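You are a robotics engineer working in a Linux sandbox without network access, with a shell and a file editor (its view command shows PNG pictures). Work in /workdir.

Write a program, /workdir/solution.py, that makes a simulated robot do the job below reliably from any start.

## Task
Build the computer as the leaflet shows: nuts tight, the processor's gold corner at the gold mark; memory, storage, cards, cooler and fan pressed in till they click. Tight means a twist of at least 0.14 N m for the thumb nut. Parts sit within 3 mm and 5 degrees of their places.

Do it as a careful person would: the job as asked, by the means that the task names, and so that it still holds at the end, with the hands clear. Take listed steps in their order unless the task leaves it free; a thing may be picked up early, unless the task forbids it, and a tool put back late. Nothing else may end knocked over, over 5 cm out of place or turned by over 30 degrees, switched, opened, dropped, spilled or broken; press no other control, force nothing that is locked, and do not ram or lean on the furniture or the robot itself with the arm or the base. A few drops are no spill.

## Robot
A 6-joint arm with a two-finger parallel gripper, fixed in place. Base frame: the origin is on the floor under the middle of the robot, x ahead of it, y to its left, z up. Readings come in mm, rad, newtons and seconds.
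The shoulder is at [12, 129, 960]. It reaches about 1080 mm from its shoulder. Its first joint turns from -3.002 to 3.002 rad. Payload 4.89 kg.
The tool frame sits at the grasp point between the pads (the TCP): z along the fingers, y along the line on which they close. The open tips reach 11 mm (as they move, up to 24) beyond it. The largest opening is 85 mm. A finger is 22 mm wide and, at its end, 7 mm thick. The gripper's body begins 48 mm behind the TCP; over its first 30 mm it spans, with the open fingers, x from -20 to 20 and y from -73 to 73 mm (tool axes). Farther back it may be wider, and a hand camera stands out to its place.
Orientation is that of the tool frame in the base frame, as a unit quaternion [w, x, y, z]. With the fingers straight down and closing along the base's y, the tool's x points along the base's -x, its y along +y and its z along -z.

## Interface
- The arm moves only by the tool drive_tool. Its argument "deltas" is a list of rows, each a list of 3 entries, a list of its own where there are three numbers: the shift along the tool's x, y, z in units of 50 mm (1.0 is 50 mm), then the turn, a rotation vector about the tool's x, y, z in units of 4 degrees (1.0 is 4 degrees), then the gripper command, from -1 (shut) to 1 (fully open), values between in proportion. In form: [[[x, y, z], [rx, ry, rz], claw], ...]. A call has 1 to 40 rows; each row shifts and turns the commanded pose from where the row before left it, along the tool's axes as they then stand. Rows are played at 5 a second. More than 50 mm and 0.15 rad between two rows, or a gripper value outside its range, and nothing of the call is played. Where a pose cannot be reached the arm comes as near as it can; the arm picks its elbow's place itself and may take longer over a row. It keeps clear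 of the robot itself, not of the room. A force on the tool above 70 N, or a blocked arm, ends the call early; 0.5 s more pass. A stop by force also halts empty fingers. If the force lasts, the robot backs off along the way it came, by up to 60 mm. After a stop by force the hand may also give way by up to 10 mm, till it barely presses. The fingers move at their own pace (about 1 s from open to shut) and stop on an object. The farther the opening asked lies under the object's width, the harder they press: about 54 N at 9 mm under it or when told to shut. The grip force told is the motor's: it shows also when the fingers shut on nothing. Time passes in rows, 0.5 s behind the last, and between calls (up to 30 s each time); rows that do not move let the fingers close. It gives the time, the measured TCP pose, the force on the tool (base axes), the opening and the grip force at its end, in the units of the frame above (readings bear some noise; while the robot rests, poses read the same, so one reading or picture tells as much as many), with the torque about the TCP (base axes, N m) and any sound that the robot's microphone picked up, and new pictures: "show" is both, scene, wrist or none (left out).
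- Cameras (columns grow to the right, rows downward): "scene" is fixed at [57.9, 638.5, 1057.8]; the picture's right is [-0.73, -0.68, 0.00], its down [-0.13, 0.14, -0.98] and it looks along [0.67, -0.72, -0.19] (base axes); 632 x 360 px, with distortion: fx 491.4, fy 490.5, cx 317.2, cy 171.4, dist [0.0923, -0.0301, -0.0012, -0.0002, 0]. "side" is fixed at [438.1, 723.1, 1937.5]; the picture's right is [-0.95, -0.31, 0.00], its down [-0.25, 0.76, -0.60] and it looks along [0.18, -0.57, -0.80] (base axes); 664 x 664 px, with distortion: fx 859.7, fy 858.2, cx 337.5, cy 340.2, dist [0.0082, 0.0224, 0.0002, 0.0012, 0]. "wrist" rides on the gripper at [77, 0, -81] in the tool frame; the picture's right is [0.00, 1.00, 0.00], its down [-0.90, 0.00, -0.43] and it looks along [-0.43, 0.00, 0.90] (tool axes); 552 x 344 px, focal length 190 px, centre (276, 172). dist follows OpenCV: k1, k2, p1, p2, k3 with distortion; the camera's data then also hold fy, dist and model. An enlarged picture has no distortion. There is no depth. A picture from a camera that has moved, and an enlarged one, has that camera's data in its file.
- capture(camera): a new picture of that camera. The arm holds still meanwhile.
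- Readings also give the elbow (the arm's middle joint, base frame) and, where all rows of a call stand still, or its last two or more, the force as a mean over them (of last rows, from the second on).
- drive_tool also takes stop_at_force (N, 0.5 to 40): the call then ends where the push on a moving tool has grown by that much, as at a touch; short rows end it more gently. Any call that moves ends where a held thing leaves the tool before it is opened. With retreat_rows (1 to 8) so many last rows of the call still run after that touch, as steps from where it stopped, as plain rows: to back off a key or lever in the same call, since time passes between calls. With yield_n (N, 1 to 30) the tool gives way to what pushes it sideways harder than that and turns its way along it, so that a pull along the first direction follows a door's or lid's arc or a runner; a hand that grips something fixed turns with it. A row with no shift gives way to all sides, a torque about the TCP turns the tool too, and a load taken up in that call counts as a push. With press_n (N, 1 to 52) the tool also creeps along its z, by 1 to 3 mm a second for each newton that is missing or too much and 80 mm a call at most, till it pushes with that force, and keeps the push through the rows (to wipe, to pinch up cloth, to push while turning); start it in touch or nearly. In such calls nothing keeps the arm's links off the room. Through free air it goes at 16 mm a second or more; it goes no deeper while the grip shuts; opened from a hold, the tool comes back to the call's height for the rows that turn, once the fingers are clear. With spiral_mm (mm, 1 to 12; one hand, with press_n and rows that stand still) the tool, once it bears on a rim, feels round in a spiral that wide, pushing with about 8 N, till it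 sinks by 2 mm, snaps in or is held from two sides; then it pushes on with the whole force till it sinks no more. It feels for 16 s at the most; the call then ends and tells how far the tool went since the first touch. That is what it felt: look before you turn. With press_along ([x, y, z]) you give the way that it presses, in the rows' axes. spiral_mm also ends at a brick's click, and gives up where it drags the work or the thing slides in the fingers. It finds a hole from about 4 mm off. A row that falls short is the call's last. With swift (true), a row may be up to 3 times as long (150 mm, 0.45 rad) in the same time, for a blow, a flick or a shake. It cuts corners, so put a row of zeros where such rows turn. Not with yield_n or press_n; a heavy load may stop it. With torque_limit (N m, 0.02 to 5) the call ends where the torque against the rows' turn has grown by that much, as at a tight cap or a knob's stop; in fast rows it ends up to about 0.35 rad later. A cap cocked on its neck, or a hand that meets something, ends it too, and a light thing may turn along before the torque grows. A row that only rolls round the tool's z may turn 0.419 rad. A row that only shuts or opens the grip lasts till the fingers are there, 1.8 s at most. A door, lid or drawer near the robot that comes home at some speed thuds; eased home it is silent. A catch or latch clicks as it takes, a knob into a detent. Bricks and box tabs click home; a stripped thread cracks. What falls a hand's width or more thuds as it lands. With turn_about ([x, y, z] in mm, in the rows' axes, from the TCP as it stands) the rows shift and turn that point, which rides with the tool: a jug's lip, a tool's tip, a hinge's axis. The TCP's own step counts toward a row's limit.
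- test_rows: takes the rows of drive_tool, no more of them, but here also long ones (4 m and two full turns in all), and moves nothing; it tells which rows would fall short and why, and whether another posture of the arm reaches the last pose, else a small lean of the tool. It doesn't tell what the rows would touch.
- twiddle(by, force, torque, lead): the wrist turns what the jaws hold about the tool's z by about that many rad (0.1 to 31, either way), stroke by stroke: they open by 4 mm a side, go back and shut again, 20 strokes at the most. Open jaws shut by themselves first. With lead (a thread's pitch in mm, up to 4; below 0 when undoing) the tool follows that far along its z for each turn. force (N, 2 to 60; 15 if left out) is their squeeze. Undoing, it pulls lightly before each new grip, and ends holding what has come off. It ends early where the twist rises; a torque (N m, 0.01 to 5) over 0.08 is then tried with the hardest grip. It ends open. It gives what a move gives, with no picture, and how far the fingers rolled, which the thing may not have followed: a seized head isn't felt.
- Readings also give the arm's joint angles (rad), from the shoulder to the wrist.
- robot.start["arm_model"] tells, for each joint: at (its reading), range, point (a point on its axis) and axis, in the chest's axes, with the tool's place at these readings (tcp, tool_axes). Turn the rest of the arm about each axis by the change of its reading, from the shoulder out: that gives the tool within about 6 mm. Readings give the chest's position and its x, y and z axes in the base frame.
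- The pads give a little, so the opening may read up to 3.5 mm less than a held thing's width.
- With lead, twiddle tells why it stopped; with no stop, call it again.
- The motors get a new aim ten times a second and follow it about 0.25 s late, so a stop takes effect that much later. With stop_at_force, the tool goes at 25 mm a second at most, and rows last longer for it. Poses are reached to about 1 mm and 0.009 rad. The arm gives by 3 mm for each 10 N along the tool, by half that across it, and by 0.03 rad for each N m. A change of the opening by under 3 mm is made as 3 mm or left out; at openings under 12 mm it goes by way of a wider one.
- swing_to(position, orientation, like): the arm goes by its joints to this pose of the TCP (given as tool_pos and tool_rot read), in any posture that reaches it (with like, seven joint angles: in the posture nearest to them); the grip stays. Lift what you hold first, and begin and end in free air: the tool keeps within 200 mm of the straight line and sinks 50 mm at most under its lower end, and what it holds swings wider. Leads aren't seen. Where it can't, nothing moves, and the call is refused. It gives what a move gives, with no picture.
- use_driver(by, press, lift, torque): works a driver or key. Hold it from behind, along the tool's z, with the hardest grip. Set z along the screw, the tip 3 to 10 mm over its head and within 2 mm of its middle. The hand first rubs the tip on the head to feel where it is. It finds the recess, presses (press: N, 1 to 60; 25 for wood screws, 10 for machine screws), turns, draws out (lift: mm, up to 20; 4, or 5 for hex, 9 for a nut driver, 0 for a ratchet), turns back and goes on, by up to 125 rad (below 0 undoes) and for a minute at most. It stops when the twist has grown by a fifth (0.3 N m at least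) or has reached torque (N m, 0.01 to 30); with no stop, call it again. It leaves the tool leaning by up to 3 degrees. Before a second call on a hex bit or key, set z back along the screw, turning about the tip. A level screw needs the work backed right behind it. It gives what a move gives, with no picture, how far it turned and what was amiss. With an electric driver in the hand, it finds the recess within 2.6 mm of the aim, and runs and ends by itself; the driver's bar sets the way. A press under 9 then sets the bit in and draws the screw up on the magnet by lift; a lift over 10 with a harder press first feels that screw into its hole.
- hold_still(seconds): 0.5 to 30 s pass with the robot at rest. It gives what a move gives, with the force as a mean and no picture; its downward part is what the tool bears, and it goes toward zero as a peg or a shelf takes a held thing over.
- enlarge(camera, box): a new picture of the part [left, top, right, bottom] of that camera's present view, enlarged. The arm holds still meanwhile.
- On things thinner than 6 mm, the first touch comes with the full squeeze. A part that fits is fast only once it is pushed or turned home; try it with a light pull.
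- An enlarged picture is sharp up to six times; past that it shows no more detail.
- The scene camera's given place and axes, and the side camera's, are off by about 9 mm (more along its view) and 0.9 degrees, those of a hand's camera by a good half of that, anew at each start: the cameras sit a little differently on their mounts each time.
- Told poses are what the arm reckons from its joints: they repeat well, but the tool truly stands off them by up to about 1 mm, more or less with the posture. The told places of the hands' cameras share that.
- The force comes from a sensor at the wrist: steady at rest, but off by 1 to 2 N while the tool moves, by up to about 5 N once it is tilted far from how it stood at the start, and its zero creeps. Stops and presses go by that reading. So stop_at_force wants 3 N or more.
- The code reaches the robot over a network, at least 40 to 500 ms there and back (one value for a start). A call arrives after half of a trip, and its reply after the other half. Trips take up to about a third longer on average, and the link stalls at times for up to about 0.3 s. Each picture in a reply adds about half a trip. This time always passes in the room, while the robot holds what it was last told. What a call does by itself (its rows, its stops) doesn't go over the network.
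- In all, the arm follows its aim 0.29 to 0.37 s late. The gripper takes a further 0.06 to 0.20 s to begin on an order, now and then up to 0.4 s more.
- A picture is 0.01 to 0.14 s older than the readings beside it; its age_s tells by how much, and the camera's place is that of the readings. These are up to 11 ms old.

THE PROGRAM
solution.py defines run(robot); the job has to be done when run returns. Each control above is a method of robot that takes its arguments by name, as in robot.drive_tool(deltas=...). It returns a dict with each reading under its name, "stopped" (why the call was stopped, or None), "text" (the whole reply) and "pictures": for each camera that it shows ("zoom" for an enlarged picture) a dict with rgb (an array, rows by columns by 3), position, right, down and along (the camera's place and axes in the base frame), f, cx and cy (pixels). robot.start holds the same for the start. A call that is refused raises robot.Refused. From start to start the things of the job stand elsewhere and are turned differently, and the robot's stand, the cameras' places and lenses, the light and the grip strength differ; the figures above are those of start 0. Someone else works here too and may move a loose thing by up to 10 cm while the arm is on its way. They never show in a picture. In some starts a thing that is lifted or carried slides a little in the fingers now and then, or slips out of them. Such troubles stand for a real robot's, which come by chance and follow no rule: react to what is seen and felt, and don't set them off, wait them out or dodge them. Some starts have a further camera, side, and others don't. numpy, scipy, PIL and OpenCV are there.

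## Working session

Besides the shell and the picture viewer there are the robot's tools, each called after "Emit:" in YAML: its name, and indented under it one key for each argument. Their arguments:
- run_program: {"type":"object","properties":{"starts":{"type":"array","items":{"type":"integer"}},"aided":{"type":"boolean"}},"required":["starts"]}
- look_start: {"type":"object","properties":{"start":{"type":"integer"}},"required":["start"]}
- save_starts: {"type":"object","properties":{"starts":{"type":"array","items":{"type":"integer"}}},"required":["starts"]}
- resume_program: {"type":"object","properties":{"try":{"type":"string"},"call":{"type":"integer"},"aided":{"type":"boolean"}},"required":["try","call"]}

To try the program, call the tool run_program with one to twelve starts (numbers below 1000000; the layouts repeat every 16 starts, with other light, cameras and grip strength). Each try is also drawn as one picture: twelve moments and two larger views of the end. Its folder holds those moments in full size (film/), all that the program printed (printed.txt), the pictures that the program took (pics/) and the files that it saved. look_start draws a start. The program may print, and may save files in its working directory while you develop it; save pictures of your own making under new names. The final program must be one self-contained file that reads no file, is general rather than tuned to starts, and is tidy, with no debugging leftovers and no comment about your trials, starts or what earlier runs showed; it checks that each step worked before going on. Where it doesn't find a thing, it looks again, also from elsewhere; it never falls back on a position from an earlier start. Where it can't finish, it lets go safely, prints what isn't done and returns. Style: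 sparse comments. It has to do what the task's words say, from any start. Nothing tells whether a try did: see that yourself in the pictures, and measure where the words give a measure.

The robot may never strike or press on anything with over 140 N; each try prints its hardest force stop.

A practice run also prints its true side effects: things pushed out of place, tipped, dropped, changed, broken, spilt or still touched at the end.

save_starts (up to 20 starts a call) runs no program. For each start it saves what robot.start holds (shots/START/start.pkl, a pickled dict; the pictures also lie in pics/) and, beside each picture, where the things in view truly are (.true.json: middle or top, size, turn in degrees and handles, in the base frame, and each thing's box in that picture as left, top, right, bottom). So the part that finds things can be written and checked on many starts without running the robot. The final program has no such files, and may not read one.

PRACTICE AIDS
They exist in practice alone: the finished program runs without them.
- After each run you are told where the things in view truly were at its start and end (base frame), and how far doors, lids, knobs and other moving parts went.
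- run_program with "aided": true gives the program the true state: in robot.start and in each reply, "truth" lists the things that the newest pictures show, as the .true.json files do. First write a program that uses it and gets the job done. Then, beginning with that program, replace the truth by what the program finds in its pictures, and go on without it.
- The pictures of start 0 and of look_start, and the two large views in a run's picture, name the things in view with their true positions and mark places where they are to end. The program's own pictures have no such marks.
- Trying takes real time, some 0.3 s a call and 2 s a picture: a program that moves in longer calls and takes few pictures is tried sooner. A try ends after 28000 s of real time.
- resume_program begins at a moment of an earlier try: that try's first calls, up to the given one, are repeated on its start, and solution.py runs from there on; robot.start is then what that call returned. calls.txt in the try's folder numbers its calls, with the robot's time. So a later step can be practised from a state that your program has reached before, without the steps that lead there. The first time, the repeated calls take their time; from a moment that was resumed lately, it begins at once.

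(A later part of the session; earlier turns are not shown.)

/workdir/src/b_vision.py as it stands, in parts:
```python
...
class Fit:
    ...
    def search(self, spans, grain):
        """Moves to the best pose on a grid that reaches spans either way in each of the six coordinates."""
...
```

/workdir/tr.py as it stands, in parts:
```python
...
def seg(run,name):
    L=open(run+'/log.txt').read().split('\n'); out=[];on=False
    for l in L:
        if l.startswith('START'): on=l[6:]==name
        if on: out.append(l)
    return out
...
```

```bash
cd /workdir; cat src/h_job.py src/z_dev.py; cat dev.py mk.sh exp/common.py exp/all.py tr.py edit.py util.py
```

```text
# ---------------------------------------------------------------- the job

CLICK_FORCE = 52.0
NUT_TORQUE, NUT_RUN, NUT_TRAVEL, TURNING_HEIGHT = 0.21, 39.0, 65.0, 4.5


class Builder(Handler):
    """Puts the parts in their seats."""

    def goal(self, seat):
        return self.bench.parts[seat.base].T @ seat.T

    def height(self, goal):
        """How far the held part is above its goal."""
        say('   off', as_six(pose(-goal[:3, 3]) @ self.arm.at @ self.hold @ pose(rotation=goal[:3, :3].T)) * (1, 1, 1, 1e3, 1e3, 1e3))  # dev
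        return (self.arm.at @ self.hold)[2, 3] - goal[2, 3]

    def fetch(self, part, goal, rise, choices):
        """Takes the part, by way of a stop on the desk if need be; returns which of its like poses to aim for."""
        bench = self.bench
        for _ in range(6):
            if part.T is None:
                self.review(self.scan())
            if part.T is None:
                raise Failed('it was not found')
            start, end, direct = Planner(part, choices, bench.obstacles(part)).plan(goal, rise, bench.free_places(part))
            if self.take(part, start):
                checkpoint(self, 'taken ' + part.name)  # dev
                if direct:
                    return end.T
                self.set_down(end.T)
        raise Failed('it could not be gripped')

    def insert(self, seat, goal):
        """Lowers the held part into its guides, feeling for them if it meets their rim, and presses it home."""
        arm = self.arm
        for _ in range(3):
            goal = self.line_up(seat, goal)
            idle, clicks = arm.force[2], arm.clicks
            arm.line(raised(goal, -4) @ inv(self.hold), step=4, rest=1, stop_at_force=5)
            checkpoint(self, 'touched ' + seat.name)  # dev
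            if self.height(goal) > seat.inside or (seat.depth < 3 and arm.clicks == clicks):
                arm.push(idle + (CLICK_FORCE if seat.clicks else 10), 8, spiral_mm=3)
            if seat.clicks and self.height(goal) < seat.inside:
                for _ in range(3):
                    if arm.clicks == clicks:
                        arm.push(idle + CLICK_FORCE, 4)
            arm.ease(idle)
            say('RESULT', seat.name, 'clicks', arm.clicks - clicks, 'height %.1f' % self.height(goal))  # dev
            if arm.clicks > clicks if seat.clicks else self.height(goal) < seat.inside:
                return goal
            if seat.clicks and self.height(goal) < 1.5:  # dev
                return goal  # dev
            arm.move(raised(arm.aim, seat.depth + 6 - self.height(goal)), step=8)
        raise Failed('it would not go in')

    def back_off(self):
        self.let_go()
        self.arm.move(self.arm.aim @ shift(z=-40))

    def inspect(self, seat, part, goal):
        """Measures the part against its base; True if it is in place."""
        base, level = self.bench.parts[seat.base], inv(pose(rotation=goal[:3, :3]))
        view = self.look_at(part, goal, 22)
        part.T = goal
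        where = self.refit_base(base, [view], goal)
        fit = Fit(part.shape, goal, [view], (1, 1, 3, 0.03, 0.03, 0.02), self.bench.others(part), level)
        fit.search((1, 1, 5, 0, 0, 0), 1).refine()
        say('INSPECT', part.name, (as_six(inv(where @ seat.T) @ fit.T @ inv(goal) @ base.T @ seat.T) * (1, 1, 1, 1e3, 1e3, 1e3)).round(1), 'sup %.2f q %.2f' % (fit.support, fit.quality()), fit.seen)  # dev
        if part.name == 'mainboard':
            part.T = flat(*fit.T[:3, 3], yaw_of(fit.T))
        return True

    def stroke(self, part, goal):
        """The grip that can turn the nut farthest about its stud, and the yaws where that turn begins and ends."""
        obstacles, best = self.bench.obstacles(part), (0.5, None, 0, 0)
        yaws = bearing(goal[:3, 3]) + np.arange(3.2, -3.3, -0.2)
        for grip in sorted(GRIPS['nut'], key=lambda grip: grip.cost):
            first, last_roll = None, 0
            for yaw in yaws:
                tool = raised(flat(*goal[:3, 3], yaw), TURNING_HEIGHT) @ grip.T
                if strain(tool, grip.opening(), 20, obstacles) > 4:
                    first = None
                    continue
                roll = posture(tool)[0][5]
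                first, last_roll = yaw if first is None or abs(roll - last_roll) > 1 else first, roll
                if first - yaw > best[0]:
                    best = first - yaw, grip, first, yaw
            if best[0] > 2.5:
                break
        say('STROKE', best[0], best[1] and best[1].label, best[2:])  # dev
        if best[1] is None:
            raise Failed('there is no room to turn it')
        return best[1:]

    def twist(self, axis, idle):
        """The torque with which a nut on that axis resists being tightened."""
        arm = self.arm
        return (arm.torque - idle[1] + cross(arm.at[:3, 3] - axis[:3, 3], arm.force - idle[0]) / 1000)[2]

    def screw_down(self, goal, first, last):
        """Starts the held nut on its thread, runs it down in long strokes and tightens it in short ones."""
        arm, grip = self.arm, self.grasp
        axis = shift(*(arm.at @ self.hold)[:2, 3], goal[2, 3] + TURNING_HEIGHT)
        pressed = inv(axis) @ raised(arm.aim, -1)
        arm.play([axis @ turn(Z, -a) @ pressed for a in np.arange(0, min(1.5, first - last), 0.12)], torque_limit=0.2)
        self.let_go(grip.gape)
        yaws = np.linspace(first, last, 1 + int(np.ceil((first - last) / (0.13 if grip.tilt else 0.4))))
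        path = [axis @ turn(Z, yaw) @ grip.T for yaw in yaws]
        turned, snug, twist = 0.0, False, 0.0
        while turned < NUT_TRAVEL and twist < NUT_TORQUE:
            near = np.argmin(np.abs(wrap(yaws - yaw_of(arm.aim @ inv(grip.T)))))
            arm.opening = grip.opening()
            arm.glide([arm.aim] + polyline(arm.aim, path[near]) + path[:near][::-1])
            idle = arm.force, arm.torque
            arm.opening = 0.0 if snug else grip.width - 3
            if not snug:
                arm.play([arm.aim] + polyline(arm.aim, path[0]) + path[1:], torque_limit=0.25)
                turned += first - last
                snug = self.twist(axis, idle) > 0.09 or turned > NUT_RUN
                say('twist', round(self.twist(axis, idle), 2), round(turned, 1))  # dev
                continue
            twists = [0.0]
            for yaw in np.arange(first - 0.12, max(last, first - 2), -0.12):
                arm.play([arm.aim, axis @ turn(Z, yaw) @ grip.T])
                twists.append(self.twist(axis, idle))
                twist, turned = max(twists), turned + 0.12
                snug = twist > 0.08
                if twist >= NUT_TORQUE or (len(twists) > 2 and not snug):
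                    break
            say('twists', np.round(twists, 2))  # dev
        say('NUT turned', turned, twist)  # dev
        arm.grip(grip.opening())
        arm.move(arm.aim @ shift(z=-40))
        return twist >= NUT_TORQUE

    def install(self, seat):
        arm, part = self.arm, self.bench.parts[seat.name]
        goal, choices = self.goal(seat), GRIPS[part.kind]
        if part.kind == 'nut':
            grip, first, last = self.stroke(part, goal)
            self.fetch(part, goal, seat.depth + 12, [grip])
            goal = flat(*goal[:3, 3], first)
        else:
            goal = self.fetch(part, goal, seat.depth + 12, choices)
        goal = self.insert(seat, goal)
        if part.kind == 'nut':
            self.screw_down(goal, first, last)
        else:
            self.back_off()
        part.fixed = self.inspect(seat, part, goal)
        checkpoint(self, 'done ' + part.name)  # dev


import pickle, time, base64, zlib
_TRUTH=[]; _L=open('log.txt','w'); _N=[0]; _T0=time.time(); _CALLS=[0]
np.set_printoptions(precision=2,suppress=True,linewidth=200)
def say(*a):
    print(*a,file=_L); _L.flush()
def log(kind,*a):
    if kind=='play':
        arm,part,opt=a; e=arm.at[:3,3]-part[-1][:3,3]; r=part[-1][:3,:3]@as_six(inv(part[-1])@arm.at)[3:]
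        extra=[l for l in arm.text.split('\n') if l.split(':')[0] not in('time','tool_pos','tool_rot','ft_force','mean force','wrist_torque','width','grip_force','joint angles','elbow','chest position','chest axes','stops so far',"joints allow a turn about the tool's z of")]
        opt={k:v for k,v in opt.items() if k!='press_along'}
        say('  #%d %s n%d at %s e %s %s F %s M %s w %.1f g %.0f %s %s'%(_CALLS[0],arm.text.split('\n')[0][6:],len(part)-1,arm.at[:3,3].round(1),e.round(1),(r*1000).round().astype(int),arm.force.round(1),arm.torque,arm.width,arm.grip_force,opt or '',' | '.join(extra).replace("the force on the tool changed by as much as was asked; the commanded pose now lies on the row's line, as far along as the tool got",'touch')))
    elif kind=='look':
        arm,v=a; v.n=_CALLS[0]
        if _TRUTH: pickle.dump(_TRUTH[0],open('t%03d.pkl'%v.n,'wb'))
        ok,buf=cv2.imencode('.png',v.rgb)
        pickle.dump(dict(png=buf,f=v.f,centre=v.centre,told=v.told,tool=v.tool,width=v.width,mount=v.mount.copy(),white=v.white.copy()),open('v%03d.pkl'%v.n,'wb'))
        say('  view',v.n,'f %.0f'%v.f)
    elif kind=='truth':
        b=a[0]; part=b.held
        if not _TRUTH: return
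        c=part.shape.corners(np.eye(4)); mid=(c.min(0)+c.max(0))/2; est=apply(part.T,mid)
        things=_TRUTH[0]; things=things['things'] if isinstance(things,dict) else things
        things=[t for t in things if 'middle' in t and part.kind.split()[0] in t['name']]
        if things:
            t=min(things,key=lambda t:np.linalg.norm(t['middle']-est)); R=b.arm.at[:3,:3]
            say('TRUE',part.name,'vs taken',((t['middle']-apply(b.arm.at@b.taken,mid))@R).round(1),'vs hold',((t['middle']-est)@R).round(1))
    else: say(kind,*a)
class Counting:
    def __init__(self,robot): self._r=robot
    def __getattr__(self,k):
        v=getattr(self._r,k)
        if k in('start','Refused'): return v
        def call(**kw):
            _CALLS[0]+=1
            r=v(**kw)
            if r.get('truth'): _TRUTH[:]=[r['truth']]
            return r
        return call
def checkpoint(b,name):
    a=b.arm
    d=dict(calls=_CALLS[0],arm={k:getattr(a,k) for k in('aim','mount','white','opening','settled','least_width')},parts={n:(p.T,p.fixed) for n,p in b.bench.parts.items()},leaflet=b.bench.scenery[0][1] if b.bench.scenery else None,
           held=b.held and b.held.name,taken=b.taken,hold=b.hold,grasp=b.grasp and b.grasp.__dict__)
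    pickle.dump(d,open('cp%03d.pkl'%_CALLS[0],'wb')); say('== checkpoint',_CALLS[0],name,'cpu %.0f'%time.process_time())
def restore(b,blob):
    d=pickle.loads(zlib.decompress(base64.b64decode(blob))); _CALLS[0]=d['calls']
    for k,v in d['arm'].items(): setattr(b.arm,k,v)
    for n,(T,f) in d['parts'].items(): b.bench.parts[n].T,b.bench.parts[n].fixed=T,f
    if d['leaflet'] is not None: b.bench.scenery=[(leaflet_shape(),d['leaflet'])]
    if d['held']:
        b.held,b.hold,b.taken=b.bench.parts[d['held']],d['hold'],d.get('taken',d['hold']); b.grasp=Grip.__new__(Grip); b.grasp.__dict__.update(d['grasp'])
import pickle, glob, sys, os, time, json
from PIL import Image, ImageDraw
from util import sheet
def log(*a): pass
def say(*a): pass
for f in sorted(glob.glob('/workdir/src/[a-y]_*.py')): exec(compile(open(f).read(),f,'exec'))
np.set_printoptions(precision=2,suppress=True,linewidth=160)
def loadmos(f,mount):
    p=pickle.load(open(f,'rb')); return View(p,pose(p['p'],p['R']),85,mount,np.ones(3))
def draw(view,items,k=1,others=(),crop=None):
    im=cv2.resize(view.rgb,None,fx=k,fy=k,interpolation=cv2.INTER_CUBIC); allp=[]
    for i,(s,T) in enumerate(items):
        pts,_=view.outline(s,T,list(others)+[it for j,it in enumerate(items) if j!=i])
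        uv=(view.project(apply(T,pts))+0.5)*k-0.5; allp.append(uv)
        for u in uv: cv2.circle(im,tuple(np.round(u*16).astype(int)),12,[(255,0,255),(0,255,255),(255,255,0)][i%3],-1,cv2.LINE_AA,4)
    if crop is not None and len(np.vstack(allp)):
        a=np.vstack(allp); lo=np.maximum(a.min(0)-crop,0).astype(int); hi=(a.max(0)+crop).astype(int); im=im[lo[1]:hi[1],lo[0]:hi[0]]
    return im
def rectify(view,T,x0,x1,y0,y1,s,step=10):
    xs=x0+(np.arange(int((x1-x0)*s))+.5)/s; ys=y1-(np.arange(int((y1-y0)*s))+.5)/s
    Xg,Yg=np.meshgrid(xs,ys); uv=view.project(apply(T,np.stack([Xg,Yg,0*Xg],-1))).astype(np.float32)
    im=Image.fromarray(cv2.remap(view.rgb,uv,None,cv2.INTER_CUBIC)); d=ImageDraw.Draw(im)
    for x in range(int(np.ceil(x0/step))*step,int(x1)+1,step):
        d.text(((x-x0)*s-6,2),str(x),fill='red')
        for y in range(int(np.ceil(y0/step))*step,int(y1)+1,step): d.rectangle([(x-x0)*s-1,(y1-y)*s-1,(x-x0)*s,(y1-y)*s],fill='red')
    for y in range(int(np.ceil(y0/step))*step,int(y1)+1,step): d.text((2,(y1-y)*s-5),str(y),fill='red')
    return np.array(im)
def tri(obs):
    A=np.zeros((3,3));b=np.zeros(3)
    for v,uv in obs:
        c=v.camera; d=unit(c[:3,:3]@np.r_[(np.array(uv)-v.centre)/v.f,1]); M=np.eye(3)-np.outer(d,d); A+=M; b+=M@c[:3,3]
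    return np.linalg.solve(A,b)
def fitdims(build,P,fits,fixed=(),widths=(1.5,1,.6,.4,.25,.2),prior=3.0):
    """build(P)->Shape; fits: list of Fit (each own pose). Optimises dims and poses."""
    P=dict(P); P0=dict(P); keys=[k for k in P if k not in fixed]
    for w in widths:
      for it in range(2):
        s=build(P); D=[]
        for k in keys:
            for e in (1e-4,-1e-4):
                s2=build({**P,k:P[k]+e})
                if len(s2.points)==len(s.points): break
            D.append(((s2.points-s.points)/e,(s2.bulge-s.bulge)/e))
        n=len(keys); N=n+6*len(fits); H=np.zeros((N,N)); g=np.zeros(N)
        for j,f in enumerate(fits):
            f.shape=s
            for v in f.views:
                eye=apply(inv(f.T),v.camera[:3,3]); side=np.cross(s.tangents,unit(s.points-eye)); side/=np.maximum(np.linalg.norm(side,axis=1),1e-6)[:,None]
                allp=s.points+s.bulge[:,None]*side
                pts,tan=v.outline(s,f.T,f.others)
                if not len(pts): continue
                from scipy.spatial import cKDTree
                idx=cKDTree(np.c_[allp,s.tangents]).query(np.c_[pts,tan])[1]
                uv,nr,sc,off,st=v.edges_near(f.T,pts,tan,3*w+.5)
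                miss=off*sc[:,None]; wt=st/(st+6)*np.exp(-.5*(miss/np.maximum(w,.7*sc)[:,None])**2); b=wt.argmax(1); r=np.arange(len(pts)); miss=miss[r,b]; wt=wt[r,b]/.25
                tc=inv(v.camera)@f.T; loc=apply(tc,pts); own=np.c_[nr,-(nr*loc[:,:2]).sum(1)/loc[:,2]]@tc[:3,:3]
                J=np.zeros((len(pts),N))
                for i,(dp,db) in enumerate(D): J[:,i]=((dp[idx]+db[idx,None]*side[idx])*own).sum(1)
                J[:,n+6*j:n+6*j+6]=np.c_[own,np.cross(pts,own)]
                H+=J.T@(J*wt[:,None]); g+=J.T@(miss*wt)
            sl=slice(n+6*j,n+6*j+6); H[sl,sl]+=np.diag(f.slack**-2); g[sl]-=as_six(inv(f.start)@f.T)/f.slack**2
        H[:n,:n]+=np.eye(n)/prior**2; g[:n]-=np.array([P[k]-P0[k] for k in keys])/prior**2
        d=np.linalg.solve(H,g)
        for i,k in enumerate(keys): P[k]+=d[i]
        for j,f in enumerate(fits): f.T=f.T@nudge(d[n+6*j:n+6*j+6])
    sg=np.sqrt(np.diag(np.linalg.inv(H)))
    print(' '.join('%s=%.2f%s'%(k,P[k],'?' if sg[i]>.3 else '') for i,k in enumerate(keys)))
    for f in fits: f.shape=build(P)
    return P
def B(P,n): return [P[n+k] for k in('x0','x1','y0','y1')]
def mk(**kw):
    P={}
    for n,v in kw.items():
        if np.isscalar(v): P[n]=float(v)
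        else:
            for k,x in zip(('x0','x1','y0','y1','z1','z0'),v): P[n+k]=float(x)
    return P
def last(): return sorted(glob.glob('/workdir/runs/*'))[-1]
def loadview(run,n,mount=None,white=None):
    d=pickle.load(open('%s/v%03d.pkl'%(run,n),'rb')); T=d['told']
    v=View(dict(rgb=cv2.imdecode(d['png'],1),f=d['f'],cx=d['centre'][0]+.5,cy=d['centre'][1]+.5,position=T[:3,3],right=T[:3,0],down=T[:3,1],along=T[:3,2]),d['tool'],d['width'],d['mount'] if mount is None else mount,d.get('white',np.ones(3)) if white is None else white); v.n=n
    return v
def truth(s):
    return json.load(open('/workdir/shots/%d/pics/000_side.true.json'%(s%16)))['things']
#!/bin/bash
# mk.sh exp.py [checkpoint.pkl] : dev build = src + dev layer + experiment (overrides run); STATE holds the checkpoint
cat src/[a-z]_*.py > solution.py
if [ -n "$2" ]; then python3 -c "import zlib,base64;print('STATE=%r'%base64.b64encode(zlib.compress(open('$2','rb').read())))" >> solution.py; else echo "STATE=None" >> solution.py; fi
cat exp/common.py $1 >> solution.py; python3 -m py_compile solution.py
import traceback
def begin(robot):
    b=Builder(Counting(robot))
    if STATE: restore(b,STATE)
    return b,b.arm,b.bench.parts,{s.name:s for s in make_seats()}
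def attempt(b,seat):
    arm=b.arm; say('START',seat.name)
    for k in range(2):
        try:
            try:
                b.install(seat); return True
            except Lost as e:
                say('LOST',seat.name); checkpoint(b,'lost'); part=b.held; b.let_go(); p=part.T[:3,3].copy(); part.T=None
                arm.look(); arm.move(lifted(arm.aim,30)); b.look_around(p)
        except Exception as e:
            say('FAILED',seat.name,repr(e)); checkpoint(b,'failed')
            if not isinstance(e,Failed): say(traceback.format_exc())
            try:
                if b.held:
                    arm.least_width=0; arm.line(raised(arm.aim,-40),step=4,stop_at_force=4); b.back_off()
                else: arm.line(lifted(arm.aim,40))
            except Exception: say(traceback.format_exc())
            b.bench.parts[seat.name].fixed=True
            return False
def run(robot):
    b,arm,P,S=begin(robot)
    b.survey(); checkpoint(b,'surveyed')
    far=max(range(1,5),key=lambda k:np.linalg.norm((b.goal(S['nut %d'%k])[:3,3]-SHOULDER)[:2]))
    for s in make_seats():
        if s.name.startswith('nut') and s.name!='nut %d'%far: continue
        if not attempt(b,s) and s.name=='mainboard': break
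import pickle,glob,sys,re
def seg(run,name):
    L=open(run+'/log.txt').read().split('\n'); out=[];on=False
    for l in L:
        if l.startswith('START'): on=l[6:]==name
        if on: out.append(l)
    return out
def show(run,name,thing=None,W=170,skip=True):
    last=None
    for l in seg(run,name):
        if l.startswith('  view'):
            n=int(l.split()[1])
            if thing:
                t=[x for x in pickle.load(open(run+'/t%03d.pkl'%n,'rb')) if x['name']==thing]
                print(' view',n,' '.join('%s y%d t%d z%s'%([int(c) for c in x['centre']],x['yaw'],x['tilt'],[int(c) for c in x['foot_top_z']]) for x in t))
            else: print(' view',n)
            continue
        if 'cand' in l or l.startswith('route') or 'checkpoint' in l or l.startswith('base'): continue
        l=re.sub(' +',' ',l).replace('np.float64','').replace('array','').replace('[ ','[').replace('stop_at_force','saf').replace("'press_n': ",'P').replace("'spiral_mm': ",'S').replace('the tool went since the first touch','went')
        l=re.sub(r'(\.\d\d)\d+',r'\1',l); l=re.sub(r' M \[[^]]*\]','',l)
        print(l[:W])
if __name__=='__main__':
    a=sys.argv; run=glob.glob('runs/%s_start%s'%(a[1],a[2]))[0]
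    show(run,a[3],a[4] if len(a)>4 and a[4] else None,int(a[5]) if len(a)>5 else 170)
def sub(f,*pairs):
    f='/workdir/src/'+f; s=open(f).read()
    for a,b in zip(pairs[::2],pairs[1::2]):
        assert a in s,(f,a); s=s.replace(a,b)
    open(f,'w').write(s)
def cut(f,start,end,new):
    f='/workdir/src/'+f; s=open(f).read(); a=s.index(start); b=s.index(end,a) if end else len(s); open(f,'w').write(s[:a]+new+s[b:])
import numpy as np, pickle, cv2, json
from PIL import Image, ImageDraw
def ray(p,u,v):
    if 'dist' in p:
        K=np.array([[p['f'],0,p['cx']],[0,p.get('fy',p['f']),p['cy']],[0,0,1]])
        x,y=cv2.undistortPoints(np.array([[[u,v]]],float),K,np.array(p['dist'],float)).ravel()
    else: x,y=(u-p['cx'])/p['f'],(v-p['cy'])/p['f']
    return x*np.array(p['right'])+y*np.array(p['down'])+np.array(p['along'])
def bp(p,u,v,z):
    d=ray(p,u,v); o=np.array(p['position']); return o+d*(z-o[2])/d[2]
def proj(p,P):
    P=np.asarray(P,float)-np.array(p['position'])
    x,y,z=P@np.array(p['right']),P@np.array(p['down']),P@np.array(p['along'])
    x,y=x/z,y/z
    if 'dist' in p:
        k1,k2,p1,p2,k3=p['dist']; r2=x*x+y*y; s=1+k1*r2+k2*r2*r2
        x,y=x*s+2*p1*x*y+p2*(r2+2*x*x),y*s+p1*(r2+2*y*y)+2*p2*x*y
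    return np.stack([x*p['f']+p['cx'],y*p.get('fy',p['f'])+p['cy']],-1)
def ortho(p,x0,x1,y0,y1,z,s):
    xs=np.arange(x1,x0,-1/s); ys=np.arange(y1,y0,-1/s)
    X,Y=np.meshgrid(xs,ys,indexing='ij')
    uv=proj(p,np.stack([X,Y,np.full_like(X,z)],-1)).astype(np.float32)
    return cv2.remap(p['rgb'],uv[...,0],uv[...,1],cv2.INTER_CUBIC)
def grid(im,x1,y1,s,step=50):
    im=Image.fromarray(im); d=ImageDraw.Draw(im)
    for x in range(int(x1//step*step),int(x1-im.size[1]/s),-step):
        d.line([0,(x1-x)*s,12,(x1-x)*s],fill='yellow'); d.text((14,(x1-x)*s-5),str(x),fill='yellow')
        for y in range(int(y1//step*step),int(y1-im.size[0]/s),-step):
            d.ellipse([(y1-y)*s-1,(x1-x)*s-1,(y1-y)*s+1,(x1-x)*s+1],fill='cyan')
    for y in range(int(y1//step*step),int(y1-im.size[0]/s),-step):
        d.line([(y1-y)*s,0,(y1-y)*s,12],fill='yellow'); d.text(((y1-y)*s-10,14),str(y),fill='yellow')
    return im
def sheet(files,out='/tmp/s.png',cols=2,w=None,rot=False):
    ims=[Image.open(f).convert('RGB') if isinstance(f,str) else (Image.fromarray(f) if isinstance(f,np.ndarray) else f) for f in files]
    if rot: ims=[i.rotate(180) for i in ims]
    w=w or ims[0].size[0]
    ims=[i.resize((w,int(i.size[1]*w/i.size[0])),Image.LANCZOS) for i in ims]
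    h=max(i.size[1] for i in ims)
    W=Image.new('RGB',(w*cols,h*((len(ims)+cols-1)//cols)))
    for k,i in enumerate(ims): W.paste(i,((k%cols)*w,(k//cols)*h))
    W.save(out)
```

View /workdir/start0/pics/000_side.png

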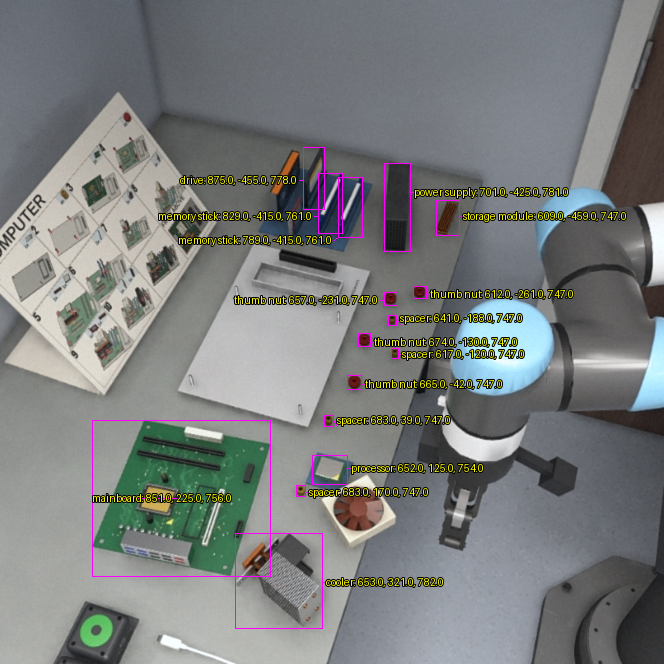

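```bash
cd /workdir; cat > /tmp/a.py <<'E'
import glob,re
from tr import seg
import collections
names=['spacer 1','spacer 3','mainboard','storage module','processor','memory stick 1','memory stick 2','cooler','fan','network card','graphics card','drive','power supply']
for n in names:
    out=[]
    for run in sorted(glob.glob('runs/020_*')):
        L=seg(run,n); s=''
        for i,l in enumerate(L):
            if 'checkpoint' in l and 'touched' in l:
                v=[float(x) for x in re.findall(r'-?\d+\.?\d*',L[i+1].split('off')[1])]
                s+='%.1f'%v[2]+('S' if 'spiral' in ''.join(L[i+1:i+4]) else '')+'>'
            if l.startswith('RESULT'): s+=l.split()[-1]+'c'*int(l.split()[-3])+' '
            if l.startswith('LOST'): s+='L '
            if l.startswith('FAILED'): s+='F '
        out.append(run[-2:]+':'+s.strip())
    print(n,'|',' | '.join(out))
E
python3 - < /tmp/a.py; cat exp/inhand.py | head -40
```

```text
spacer 1 | 16:-0.1>-0.1 | 17:27.2S>0.1 | 18:-0.1>-0.1 | 19:-0.2>-0.2 | 20:0.2>0.2 | 21:-0.1>-0.1 | 22:0.2>0.2 | 24:0.3>0.3 | 25:26.5S>-0.7 | 28:0.5>0.5 | 29:0.3>0.3 | 30:-0.0>-0.0
spacer 3 | 16:-0.2>-0.2 | 17:-0.3>-0.3 | 18:12.9S>-0.9 | 19:-0.9>-0.9 | 20:25.9S>-0.7 | 21:-0.4>-0.4 | 22:2.3>2.3 | 24:1.8>1.8 | 25:-0.6>-0.6 | 28:5.1S>-1.0 | 29:0.2>0.2 | 30:25.4S>-1.4
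mainboard | 16:1.5>1.5 | 17:1.4>1.4 | 18:1.3>1.3 | 19:1.2>1.2 | 20:1.3>1.3 | 21:1.3>1.3 | 22:1.6>1.6 | 24:1.9>1.9 | 25:1.1>1.1 | 28:L 1.4>1.4 | 29:1.3>1.3 | 30:1.2>1.2
storage module | 16:0.9S>-0.5c | 17:1.4S>0.3c | 18:2.4S>-0.7c | 19:1.4S>0.1c | 20:0.5S>-0.7c | 21:2.4S>-1.2c | 22:1.4S>0.2 | 24:1.3S>1.4 | 25:0.8S>-0.8c | 28:F | 29:4.2S>0.5c | 30:2.7S>-0.3c
processor | 16:0.1S>0.1 | 17:-0.3S>-0.6 | 18:1.7S>2.1 1.3S>-0.6 | 19:1.6S>0.3 | 20:1.8S>-0.7 | 21:L 0.5S>-0.1 | 22:2.1S>-0.4 | 24:L F | 25:1.1S>-1.1 | 28:1.2S>-0.3 | 29:1.8S>1.8 0.9S>-1.4 | 30:2.1S>0.3
memory stick 1 | 16:7.1S>0.5c | 17:6.9>0.6c | 18:6.8>-1.5c | 19:7.7S>0.3c | 20:F | 21:F | 22:8.9S>8.2 11.1S>5.1c | 24:8.2S>6.7 7.2S>2.6 5.5>-3.1c | 25:L F | 28:4.6>0.4c | 29:L F | 30:8.7S>0.4c
memory stick 2 | 16:6.9>1.8 0.6>-2.8 | 17:7.2S>0.6c | 18:7.1S>5.8 6.3>4.4 4.2>1.2 | 19:8.2S>0.0c | 20:6.3>2.7 1.8>1.9 7.0>1.1 | 21:8.6S>0.5c | 22:8.3S>-2.7c | 24:8.3S>0.5c | 25:10.5S>6.2 8.4S>4.1 7.1S>5.6 F | 28:L F | 29:6.6>3.9 7.1S>-2.2c | 30:8.5S>0.4c
cooler | 16:2.6>1.2c | 17:2.7>1.1c | 18:2.9>1.4c | 19:2.8>1.2c | 20:3.0>1.3c | 21:2.7>1.1c | 22:2.3>0.0c | 24:4.2>3.0 3.9>2.7 3.4>2.8 F | 25:2.8>1.2c | 28:2.1>0.8c | 29:2.6>1.4c | 30:3.0>1.5c
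fan | 16:F | 17:34.9S>-7.4 | 18:0.9>-0.4c | 19:F | 20:40.2S>38.7 7.7>-2.8c | 21:L F | 22:36.0S>15.7 45.6S>42.1 42.6S>29.8 F | 24:27.0S>-10.6 | 25:9.8>0.9c | 28:F | 29:F | 30:L 63.3S>62.0 53.6S>14.4 55.5S>52.2 F
network card | 16:6.9>-0.0c | 17:8.2S>7.9 9.2S>1.4c | 18:12.8S>5.4c | 19:7.3S>-0.5c | 20:2.4>2.4 3.0>2.7 12.8S>-25.3 | 21:7.7S>0.4c | 22:2.6>-0.7 | 24:7.4S>0.5c | 25:9.3S>2.1c | 28:8.1S>0.2c | 29:13.4S>6.0c | 30:L 12.8S>6.9 6.9>-0.3c
graphics card | 16:2.5>0.6c | 17:6.9>0.1c | 18:0.4>0.0 | 19:5.2>0.1c | 20:F | 21:0.5>-0.7c | 22:F | 24:2.4>0.8c | 25:F | 28:5.2>-1.3c | 29:7.9S>2.1 6.4>-0.8 | 30:5.8>0.7c
drive | 16:0.0>0.3 | 17:15.9S>-0.2 | 18:F | 19:-0.1>0.2 | 20:-0.8>-0.7 | 21:-0.6>-0.7 | 22:F | 24:16.4S>-0.1 | 25:-0.2>0.4 | 28:20.9S>3.2 14.8S>13.6 -1.2>-1.7 | 29:20.7S>12.3 21.6S>19.6 19.7S>6.6 F | 30:17.5S>0.1
power supply | 16:0.8>0.8 | 17:12.0S>0.4 | 18:17.5S>1.4 | 19:-0.2>-0.2 | 20:16.4S>2.0 | 21:16.1S>2.8 | 22:12.8S>0.5 | 24:13.9S>0.8 | 25:1.1>1.1 | 28:1.6>1.6 | 29:16.5S>11.0 11.1S>3.6 11.8S>10.6 F | 30:F
from dev import *
import re
P=make_parts(); NM={'nut':'thumb nut'}
def inhand(tag,kinds):
  for run in sorted(glob.glob('runs/%s_start*'%tag)):
    L=open(run+'/log.txt').read().split('\n'); cp=None; n=None; out=[]; first=False
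    for l in L:
        m=re.match(r'== checkpoint (\d+) taken',l)
        if m: cp=pickle.load(open('%s/cp%03d.pkl'%(run,int(m[1])),'rb')); first=True
        if l.startswith('  view'): n=int(l.split()[1])
        if l.startswith('held') and first:
            first=False; part=P[cp['held']]
            if part.kind not in kinds: continue
            tool=pickle.load(open('%s/v%03d.pkl'%(run,n),'rb'))['tool']; T=tool@cp['taken']
            c=part.shape.corners(np.eye(4)); mid=(c.min(0)+c.max(0))/2; est=apply(T,mid)
            th=[t for t in pickle.load(open('%s/t%03d.pkl'%(run,n),'rb')) if t['name']==NM.get(part.kind,part.kind)]
            if not th: continue
            t=min(th,key=lambda t:np.linalg.norm(t['centre']-est)); d=(t['centre']-est)@T[:3,:3]
            out.append('%s %d,%d,%d t%d'%(part.kind[:3],*np.round(d),t['tilt']))
    print(run[-2:],' | '.join(out))
```

```bash
cd /workdir; python3 - < exp/inhand.py 2>&1 | cut -c1-260 | head -40
```

```text
(no output)
```

```bash
cd /workdir; (cat exp/inhand.py; echo "inhand('020',('memory stick','storage module','drive','power supply','cooler','processor','mainboard'))") | python3 - 2>&1 | cut -c1-260; python3 tr.py 020 16 "memory stick 2" "" 200 | tail -32
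```

```text
16 mai -1,-1,0 t0 | sto 1,-1,-1 t0 | pro 0,0,1 t0 | mem 1,0,-1 t0 | mem 2,0,-1 t0 | coo 0,0,-1 t1 | dri 1,-1,0 t0 | pow -1,0,-2 t0
17 mai 0,0,0 t0 | sto 0,0,0 t0 | pro 0,0,1 t0 | mem 0,-1,0 t1 | mem 1,0,0 t1 | coo 0,1,1 t0 | coo 1,0,1 t1 | dri 0,0,2 t1 | pow 1,1,1 t1
18 mai 0,-1,0 t1 | sto -1,0,-1 t0 | pro -1,1,1 t0 | mem 0,0,0 t0 | mem -1,0,0 t0 | coo 0,0,-1 t0 | coo -1,1,0 t0 | pow 0,-2,-2 t0
19 mai 0,1,-1 t0 | sto 0,0,-2 t0 | pro 0,-1,0 t0 | mem 0,0,-2 t1 | mem 0,0,-3 t1 | coo 1,-1,-2 t1 | dri 0,0,-1 t0 | pow 0,1,-1 t0
20 mai 0,0,0 t0 | sto 0,0,1 t0 | pro 0,0,1 t0 | mem 2,0,-1 t1 | coo 0,0,1 t1 | coo 0,-1,0 t1 | dri 0,0,2 t1 | pow 0,2,-1 t0
21 mai -1,1,0 t0 | sto 0,0,-2 t1 | pro 0,0,1 t0 | mem 1,0,0 t1 | coo 0,0,0 t0 | dri 1,0,0 t0 | pow -1,0,-4 t0
22 mai -1,0,1 t1 | sto -1,-1,2 t0 | pro -1,0,2 t0 | mem 2,0,-5 t1 | mem 1,0,0 t1 | coo 0,-1,1 t1 | coo 0,-1,2 t1 | pow 0,0,-1 t0
24 mai 0,0,-2 t1 | sto 1,-1,0 t0 | mem 0,-1,-2 t0 | mem 0,-1,-3 t1 | coo 1,-1,-1 t1 | dri 0,0,-1 t1 | pow 1,-1,-2 t0
25 mai 0,-1,0 t0 | sto 1,0,0 t0 | pro 0,-1,0 t0 | mem 1,-1,-4 t2 | coo 2,0,-1 t0 | dri 0,-1,0 t1 | pow 1,0,-2 t0
28 mai 0,0,-1 t0 | mai -1,0,0 t0 | pro -3,0,1 t0 | mem -1,0,-2 t1 | coo 0,0,0 t1 | dri -2,0,-1 t2 | pow 0,-1,-3 t0
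29 mai 0,1,-1 t0 | sto 0,1,-2 t1 | pro 0,0,1 t0 | mem 1,0,-1 t1 | coo 0,-1,-1 t0 | coo 1,0,-1 t0 | dri -1,-1,-10 t8 | pow 1,0,-1 t0
30 mai 0,0,-1 t0 | sto 0,0,1 t0 | pro -1,0,1 t0 | mem 0,0,-1 t1 | mem -1,0,-1 t1 | coo 0,-1,0 t0 | dri 1,0,-1 t1
 #216 462.7 n4 at [803.2 -129.6 813.3] e [-2.2 -0.7 -4.6] [-4 -7 5] F [-11.3 -0.2 24.2] w 5.9 g 58 {P52.0} 
 #217 464.4 n4 at [803.6 -129.8 812.4] e [0.4 -0.2 -0.9] [2 4 0] F [-17.3 1.5 49.2] w 5.9 g 58 {P52.0} 
 #218 466.0 n4 at [804. -129.7 811.2] e [0.4 0.1 -1.2] [0 0 0] F [-17.6 1.7 50.6] w 5.9 g 58 {P52.0} 
 #219 468.8 n10 at [804.1 -129.6 812.9] e [0.1 0.1 1.7] [-2 8 2] F [-6.1 -1.9 8. ] w 5.9 g 58 {P1.1} 
 #220 470.2 n3 at [804. -129.7 812.9] e [-0.1 -0.1 0. ] [2 -2 0] F [-2.8 -1.9 0.9] w 5.9 g 58 {P1.1} 
 off [-1.53 -0.66 1.83 -3.56 3.53 7.21]
RESULT memory stick 2 clicks 0 height 1.8
 off [-1.53 -0.66 1.83 -3.56 3.53 7.21]
 off [-1.53 -0.66 1.83 -3.56 3.53 7.21]
 #221 471.7 n3 at [805.2 -128.9 825.2] e [1.2 0.8 -0.5] [0 0 0] F [0.7 -0.1 -0.8] w 5.9 g 58 
 #222 472.9 n2 at [805. -128.8 844.3] e [-0.4 0.1 -0.2] [2 -4 -3] F [0.6 0.3 -0.6] w 5.9 g 58 
 view 223
held memory stick 2 [-0.1 -0.8 -0.1 6.1 -0.7 3.8] [6.5 0.1 -12.2 11.6 -208.8 10.3] sup 0.50 0.69 gain 0.35 219 SLID
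 #224 475.7 n8 at [811.8 -128.6 821.9] e [-1.7 -0.5 9.7] [4 -47 -10] F [0.3 -0.4 1.1] w 5.9 g 58 {'saf': 5} stopped in row 7: touch
 view 225
held memory stick 2 [-0.2 1.2 -0. 22.3 0.3 -4.7] [-3.8 1.6 4.1 4.5 -39.9 -2.7] sup 0.60 0.69 gain 0.36 529 SLID
 #226 477.7 n2 at [804.3 -130. 826.7] e [0.7 0. -0.3] [5 30 4] F [0.8 0.2 -0.2] w 5.9 g 58 
 #227 479.4 n5 at [804.6 -130. 816.2] e [1. 0. 4.8] [-2 4 0] F [2.1 -0.5 0.7] w 5.9 g 58 {'saf': 5} stopped in row 5: touch
 off [0.86 -0.07 0.59 -1.53 3.98 -0.31]
 off [0.86 -0.07 0.59 -1.53 3.98 -0.31]
 #228 481.1 n4 at [805. -130.1 810.9] e [1.2 -0.1 -5.3] [-1 -19 0] F [-4.1 2.4 20.1] w 5.9 g 58 {P51.8} 
 #229 482.7 n4 at [805.1 -130. 810.8] e [0.1 0.1 -0.1] [-2 4 0] F [-9.8 4.1 48.4] w 5.9 g 58 {P51.8} 
 #230 484.3 n4 at [805.3 -130.1 810.4] e [0.2 -0.1 -0.4] [2 2 0] F [-10.1 4.1 51.6] w 5.9 g 59 {P51.8} 
 #231 487.1 n10 at [805.3 -130.1 810.9] e [0. 0. 0.5] [0 4 0] F [1. 1.6 8.3] w 5.9 g 58 {P1.0} 
 #232 488.6 n3 at [805.3 -130. 812.7] e [0. 0.1 1.8] [0 2 0] F [2.9 1.6 2.3] w 5.9 g 58 {P1.0} 
 off [1.65 0.11 -2.82 0.5 1.96 1.64]
RESULT memory stick 2 clicks 0 height -2.8
 off [1.65 0.11 -2.82 0.5 1.96 1.64]
 #233 490.2 n2 at [804.3 -130.6 811.7] e [-1. -0.6 -1. ] [-4 6 0] F [1.3 0.4 0.7] w 11.9 g 0 
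 #234 491.4 n2 at [806.9 -130.2 851.9] e [-0.3 0.2 -0.8] [-4 6 0] F [0.7 -0.2 -0.2] w 11.9 g 0 
 view 235
INSPECT memory stick 2 [-1.8 -2.1 9.3 13. -70.3 -0.1] sup 0.97 q 0.89 314
```

```bash
cd /workdir; cat > /tmp/a.py <<'E'
import glob,re
from tr import seg
for n in ['storage module','processor','memory stick 1','network card','drive','power supply']:
    print(n)
    for run in sorted(glob.glob('runs/020_*')):
        L=seg(run,n); t=None;k=0
        lab=[l for l in L if l.startswith('PLAN')]
        for i,l in enumerate(L):
            m=re.match(r'  #\d+ ([\d.]+) ',l)
            if m and 'spiral_mm' in l and k<1:
                k+=1
                e=re.search(r' e (\[.*?\]) (\[.*?\]) F (\[.*?\]) M (\[.*?\])',l)
                print(' ',run[-2:],re.search(r'\(\(.*?\), \d+\)',lab[-1])[0].replace(' ',''),'%.0fs'%(float(m[1])-t),*[re.sub(' +',' ',x) for x in e.groups()[:3]],'snap' if 'snap' in l else '',re.findall(r'stopped[^|]{0,60}',l))
            if m: t=float(m[1])
E
python3 - < /tmp/a.py
```

```text
storage module
  16 (((0,0,14),0,0),0) 8s [-0.1 -0.3 -1.5] [-3 -1 10] [-0.1 0.8 11.7] snap ['stopped in row 8: it sank and bears again, or is held from two side']
  17 (((0,0,14),0,8),0) 6s [-1.8 -0.2 -1.2] [-6 -5 3] [-1.6 0.2 13.1] snap ['stopped in row 8: it sank and bears again, or is held from two side']
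  18 (((0,0,14),0,0),0) 8s [-5. -0.1 -3.2] [-1 -1 -3] [-1.3 0.6 11. ] snap ['stopped in row 8: it sank and bears again, or is held from two side']
  19 (((0,0,14),0,0),0) 11s [ 0.4 0.3 -1.5] [-4 8 9] [-1.4 -0.3 10.5] snap ['stopped in row 8: it sank and bears again, or is held from two side']
  20 (((0,0,14),90,0),0) 8s [ 0.4 -0.4 -1.4] [ 4 -2 -2] [-2. 0.1 11.8] snap ['stopped in row 8: it sank and bears again, or is held from two side']
  21 (((0,0,14),0,0),0) 9s [ 0.1 0.1 -3.5] [5 4 1] [ 0.1 0.2 13.7] snap ['stopped in row 8: it sank and bears again, or is held from two side']
  22 (((0,0,14),90,15),0) 17s [ 2.9 -1. -1.2] [-2 60 13] [ 0.1 -1.4 10.4]  []
  24 (((-14,0,14),0,22),0) 9s [ 0. -0.3 -0.1] [2 2 7] [ 0.2 0.8 10.7]  ['stopped in row 8: it sank and bears again, or is held from two side']
  25 (((0,0,14),90,0),0) 9s [ 1.2 0.4 -1.6] [ 3 -1 9] [-1.5 -0.3 11.3] snap ['stopped in row 8: it sank and bears again, or is held from two side']
  29 (((0,0,14),90,0),0) 5s [-2.1 -0.2 -3.6] [ 4 -2 -6] [-2.4 0.5 14.7] snap ['stopped in row 8: it sank and bears again, or is held from two side']
  30 (((0,0,14),0,0),0) 10s [ 0.5 -0.4 -3.1] [ 0 1 -1] [-0.7 -0.3 10.6] snap ['stopped in row 8: it sank and bears again, or is held from two side']
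processor
  16 (((0,0,11.9),0,0),0) 17s [0.7 0.4 0. ] [-22 -2 1] [ 0.4 -0.8 6.9]  []
  17 (((0,0,11.9),0,0),0) 17s [ 0. -0.3 -0.3] [ 2 -3 18] [ 0.4 -0.2 7.5]  []
  18 (((0,0,11.9),0,0),0) 18s [1. 1.4 0.3] [ 0 -1 35] [0.2 0.2 7.4]  []
  19 (((0,0,11.9),0,0),0) 13s [ 0.4 -1. -1.6] [-12 13 13] [-0.9 1.2 8.1]  ['stopped in row 8: it sank and bears again, or is held from two side']
  20 (((0,0,11.9),0,0),0) 7s [ 0.5 -0.8 -2.4] [2 9 4] [-0.2 -0.6 7.9]  ['stopped in row 8: it sank and bears again, or is held from two side']
  21 (((0,0,11.9),0,0),0) 4s [ 0.1 -0.5 -0.6] [-6 2 0] [-0. -0. 8.1]  ['stopped in row 8: it sank and bears again, or is held from two side']
  22 (((0,0,11.9),0,0),0) 8s [-1.8 -0.9 -2.4] [-1 3 -3] [-0.4 -0.4 7.2]  ['stopped in row 8: it sank and bears again, or is held from two side']
  25 (((0,0,11.9),0,0),0) 9s [-0.5 -0.6 -2.2] [-10 -1 -8] [-0.5 0.1 8.1]  ['stopped in row 8: it sank and bears again, or is held from two side']
  28 (((0,0,11.9),0,0),0) 9s [-1.7 -0.5 -1.5] [-8 -2 -1] [ 1.3 -1. 7.8]  ['stopped in row 8: it sank and bears again, or is held from two side']
  29 (((0,0,11.9),0,0),0) 18s [ 2.8 2.9 -0. ] [ 1 -1 31] [0.6 0.8 7.5]  []
  30 (((0,0,11.9),0,0),0) 10s [ 1.3 -0.2 -1.9] [-14 12 -2] [0.3 0.6 7.7]  ['stopped in row 8: it sank and bears again, or is held from two side']
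memory stick 1
  16 (((0,0,30),0,0),0) 8s [-0.1 -0.1 -6.5] [ 1 -3 2] [-1.3 0.4 11.4] snap ['stopped in row 8: it sank and bears again, or is held from two side']
  19 (((0,0,30),0,0),0) 8s [ 0.5 -0.9 -7.4] [13 14 -1] [-0.6 -0.9 11.2] snap ['stopped in row 8: it sank and bears again, or is held from two side']
  22 (((0,0,30),0,8),0) 17s [-2.2 0.9 -1.2] [ -4 -25 -8] [-0.2 -0.4 6.2]  []
  24 (((-42,0,30),0,0),0) 15s [-3.1 -0.4 -6.7] [ 3 -67 5] [-0.6 -0.7 14.5]  ['stopped in row 8: it sank and bears again, or is held from two side']
  30 (((0,0,30),0,0),0) 10s [ 0.3 1.3 -8.4] [-20 14 2] [-1.4 0.8 9.7] snap ['stopped in row 8: it sank and bears again, or is held from two side']
network card
  17 (((0,-1.5,50),0,0),0) 17s [-0.6 2.6 -1.1] [-23 5 8] [-1.6 0.8 7.7]  []
  18 (((0,-1.5,50),0,45),0) 9s [-4.7 3.5 -7.3] [-47 -38 12] [-0.4 0.3 10.6] snap ['stopped in row 8: it sank and bears again, or is held from two side']
  19 (((0,-1.5,50),0,0),0) 10s [ 2. 0.8 -7.8] [-10 29 15] [-1.1 -0. 10.8] snap ['stopped in row 8: it sank and bears again, or is held from two side']
  20 (((0,-1.5,50),0,8),0) 20s [ -2.9 -1.8 -42.8] [ 6 -5 98] [-1.2 0.3 7.1]  []
  21 (((0,-1.5,50),0,0),0) 10s [ 0.5 -3.6 -7.4] [74 8 16] [-1.5 1.6 12.6] snap ['stopped in row 8: it sank and bears again, or is held from two side']
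  24 (((0,-1.5,50),0,0),0) 17s [-0.6 2.6 -0.4] [-20 1 -17] [-0.2 0.6 7.1]  []
  25 (((0,-1.5,50),0,15),0) 13s [-2.3 6.2 -7.7] [-35 -37 -13] [ 0.4 -0.1 10.4] snap ['stopped in row 8: it sank and bears again, or is held from two side']
  28 (((0,-1.5,50),0,0),0) 11s [-3.2 -3.3 -8. ] [ 46 -39 24] [ 0.9 2.3 11. ] snap ['stopped in row 8: it sank and bears again, or is held from two side']
  29 (((0,-1.5,50),0,30),0) 6s [ 0.1 2.9 -5.6] [-2 26 -2] [-2.2 2.7 12. ] snap ['stopped in row 8: it sank and bears again, or is held from two side']
  30 (((0,-1.5,50),0,0),0) 11s [-2.5 -4.5 -5.6] [ 72 -30 16] [-0.4 0.9 10.3]  ['stopped in row 8: it sank and bears again, or is held from two side']
drive
  17 (((0,0,58),0,15),0) 19s [ 0.1 -1.1 -16.5] [20 -5 9] [-0.6 0.3 10.3]  []
  24 (((0,0,58),0,0),0) 4s [ 0.1 -0.5 -16.4] [11 3 -6] [-1.7 1.9 13.4]  ['stopped in row 8: it sank and bears again, or is held from two side']
  28 (((0,0,58),0,0),0) 12s [ -2.6 4. -18.2] [ 6 -3 -10] [ 2.1 0.9 14.7]  ['stopped in row 8: it sank and bears again, or is held from two side']
  29 (((-30,0,58),0,45),0) 12s [ -8.2 0.3 -15.5] [ -1 -165 0] [-1.6 2.5 15.5]  ['stopped in row 8: it sank and bears again, or is held from two side']
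  30 (((0,0,58),0,15),0) 8s [ -2.5 0. -18.8] [ 5 -109 3] [-1.8 0.7 18.1]  ['stopped in row 8: it sank and bears again, or is held from two side']
power supply
  17 (((0,0,66),90,0),0) 11s [ 0.6 0.8 -11.6] [-13 2 3] [ 0.2 -0.4 -2.1]  ['stopped in row 8: it sank and bears again, or is held from two side']
  18 (((0,0,66),90,0),0) 8s [ -5.3 -0.5 -16.1] [ 4 -3 -9] [-1.3 0.5 -3.1]  ['stopped in row 8: it sank and bears again, or is held from two side']
  20 (((0,0,66),90,0),0) 7s [ -2.1 -0.3 -14.5] [ 3 13 -2] [-1.9 0.2 -2.4]  ['stopped in row 8: it sank and bears again, or is held from two side']
  21 (((0,0,66),90,0),0) 8s [ 0.6 -0.8 -13.3] [ 1 0 11] [ 1. -0.8 -1.5]  ['stopped in row 8: it sank and bears again, or is held from two side']
  22 (((0,0,66),90,0),0) 4s [ -0.5 0.5 -12.3] [-2 18 -7] [-0.4 -0.7 -4.5]  ['stopped in row 8: it sank and bears again, or is held from two side']
  24 (((0,0,66),90,0),0) 5s [ -0.7 0.1 -13.1] [ 0 11 0] [-0.9 0.5 -3. ]  ['stopped in row 8: it sank and bears again, or is held from two side']
  29 (((0,0,66),90,0),0) 15s [ 2.6 -1.4 -5.5] [10 5 2] [-0.4 0.3 1.7]  ['stopped in row 8: it sank and bears again, or is held from two side']
```

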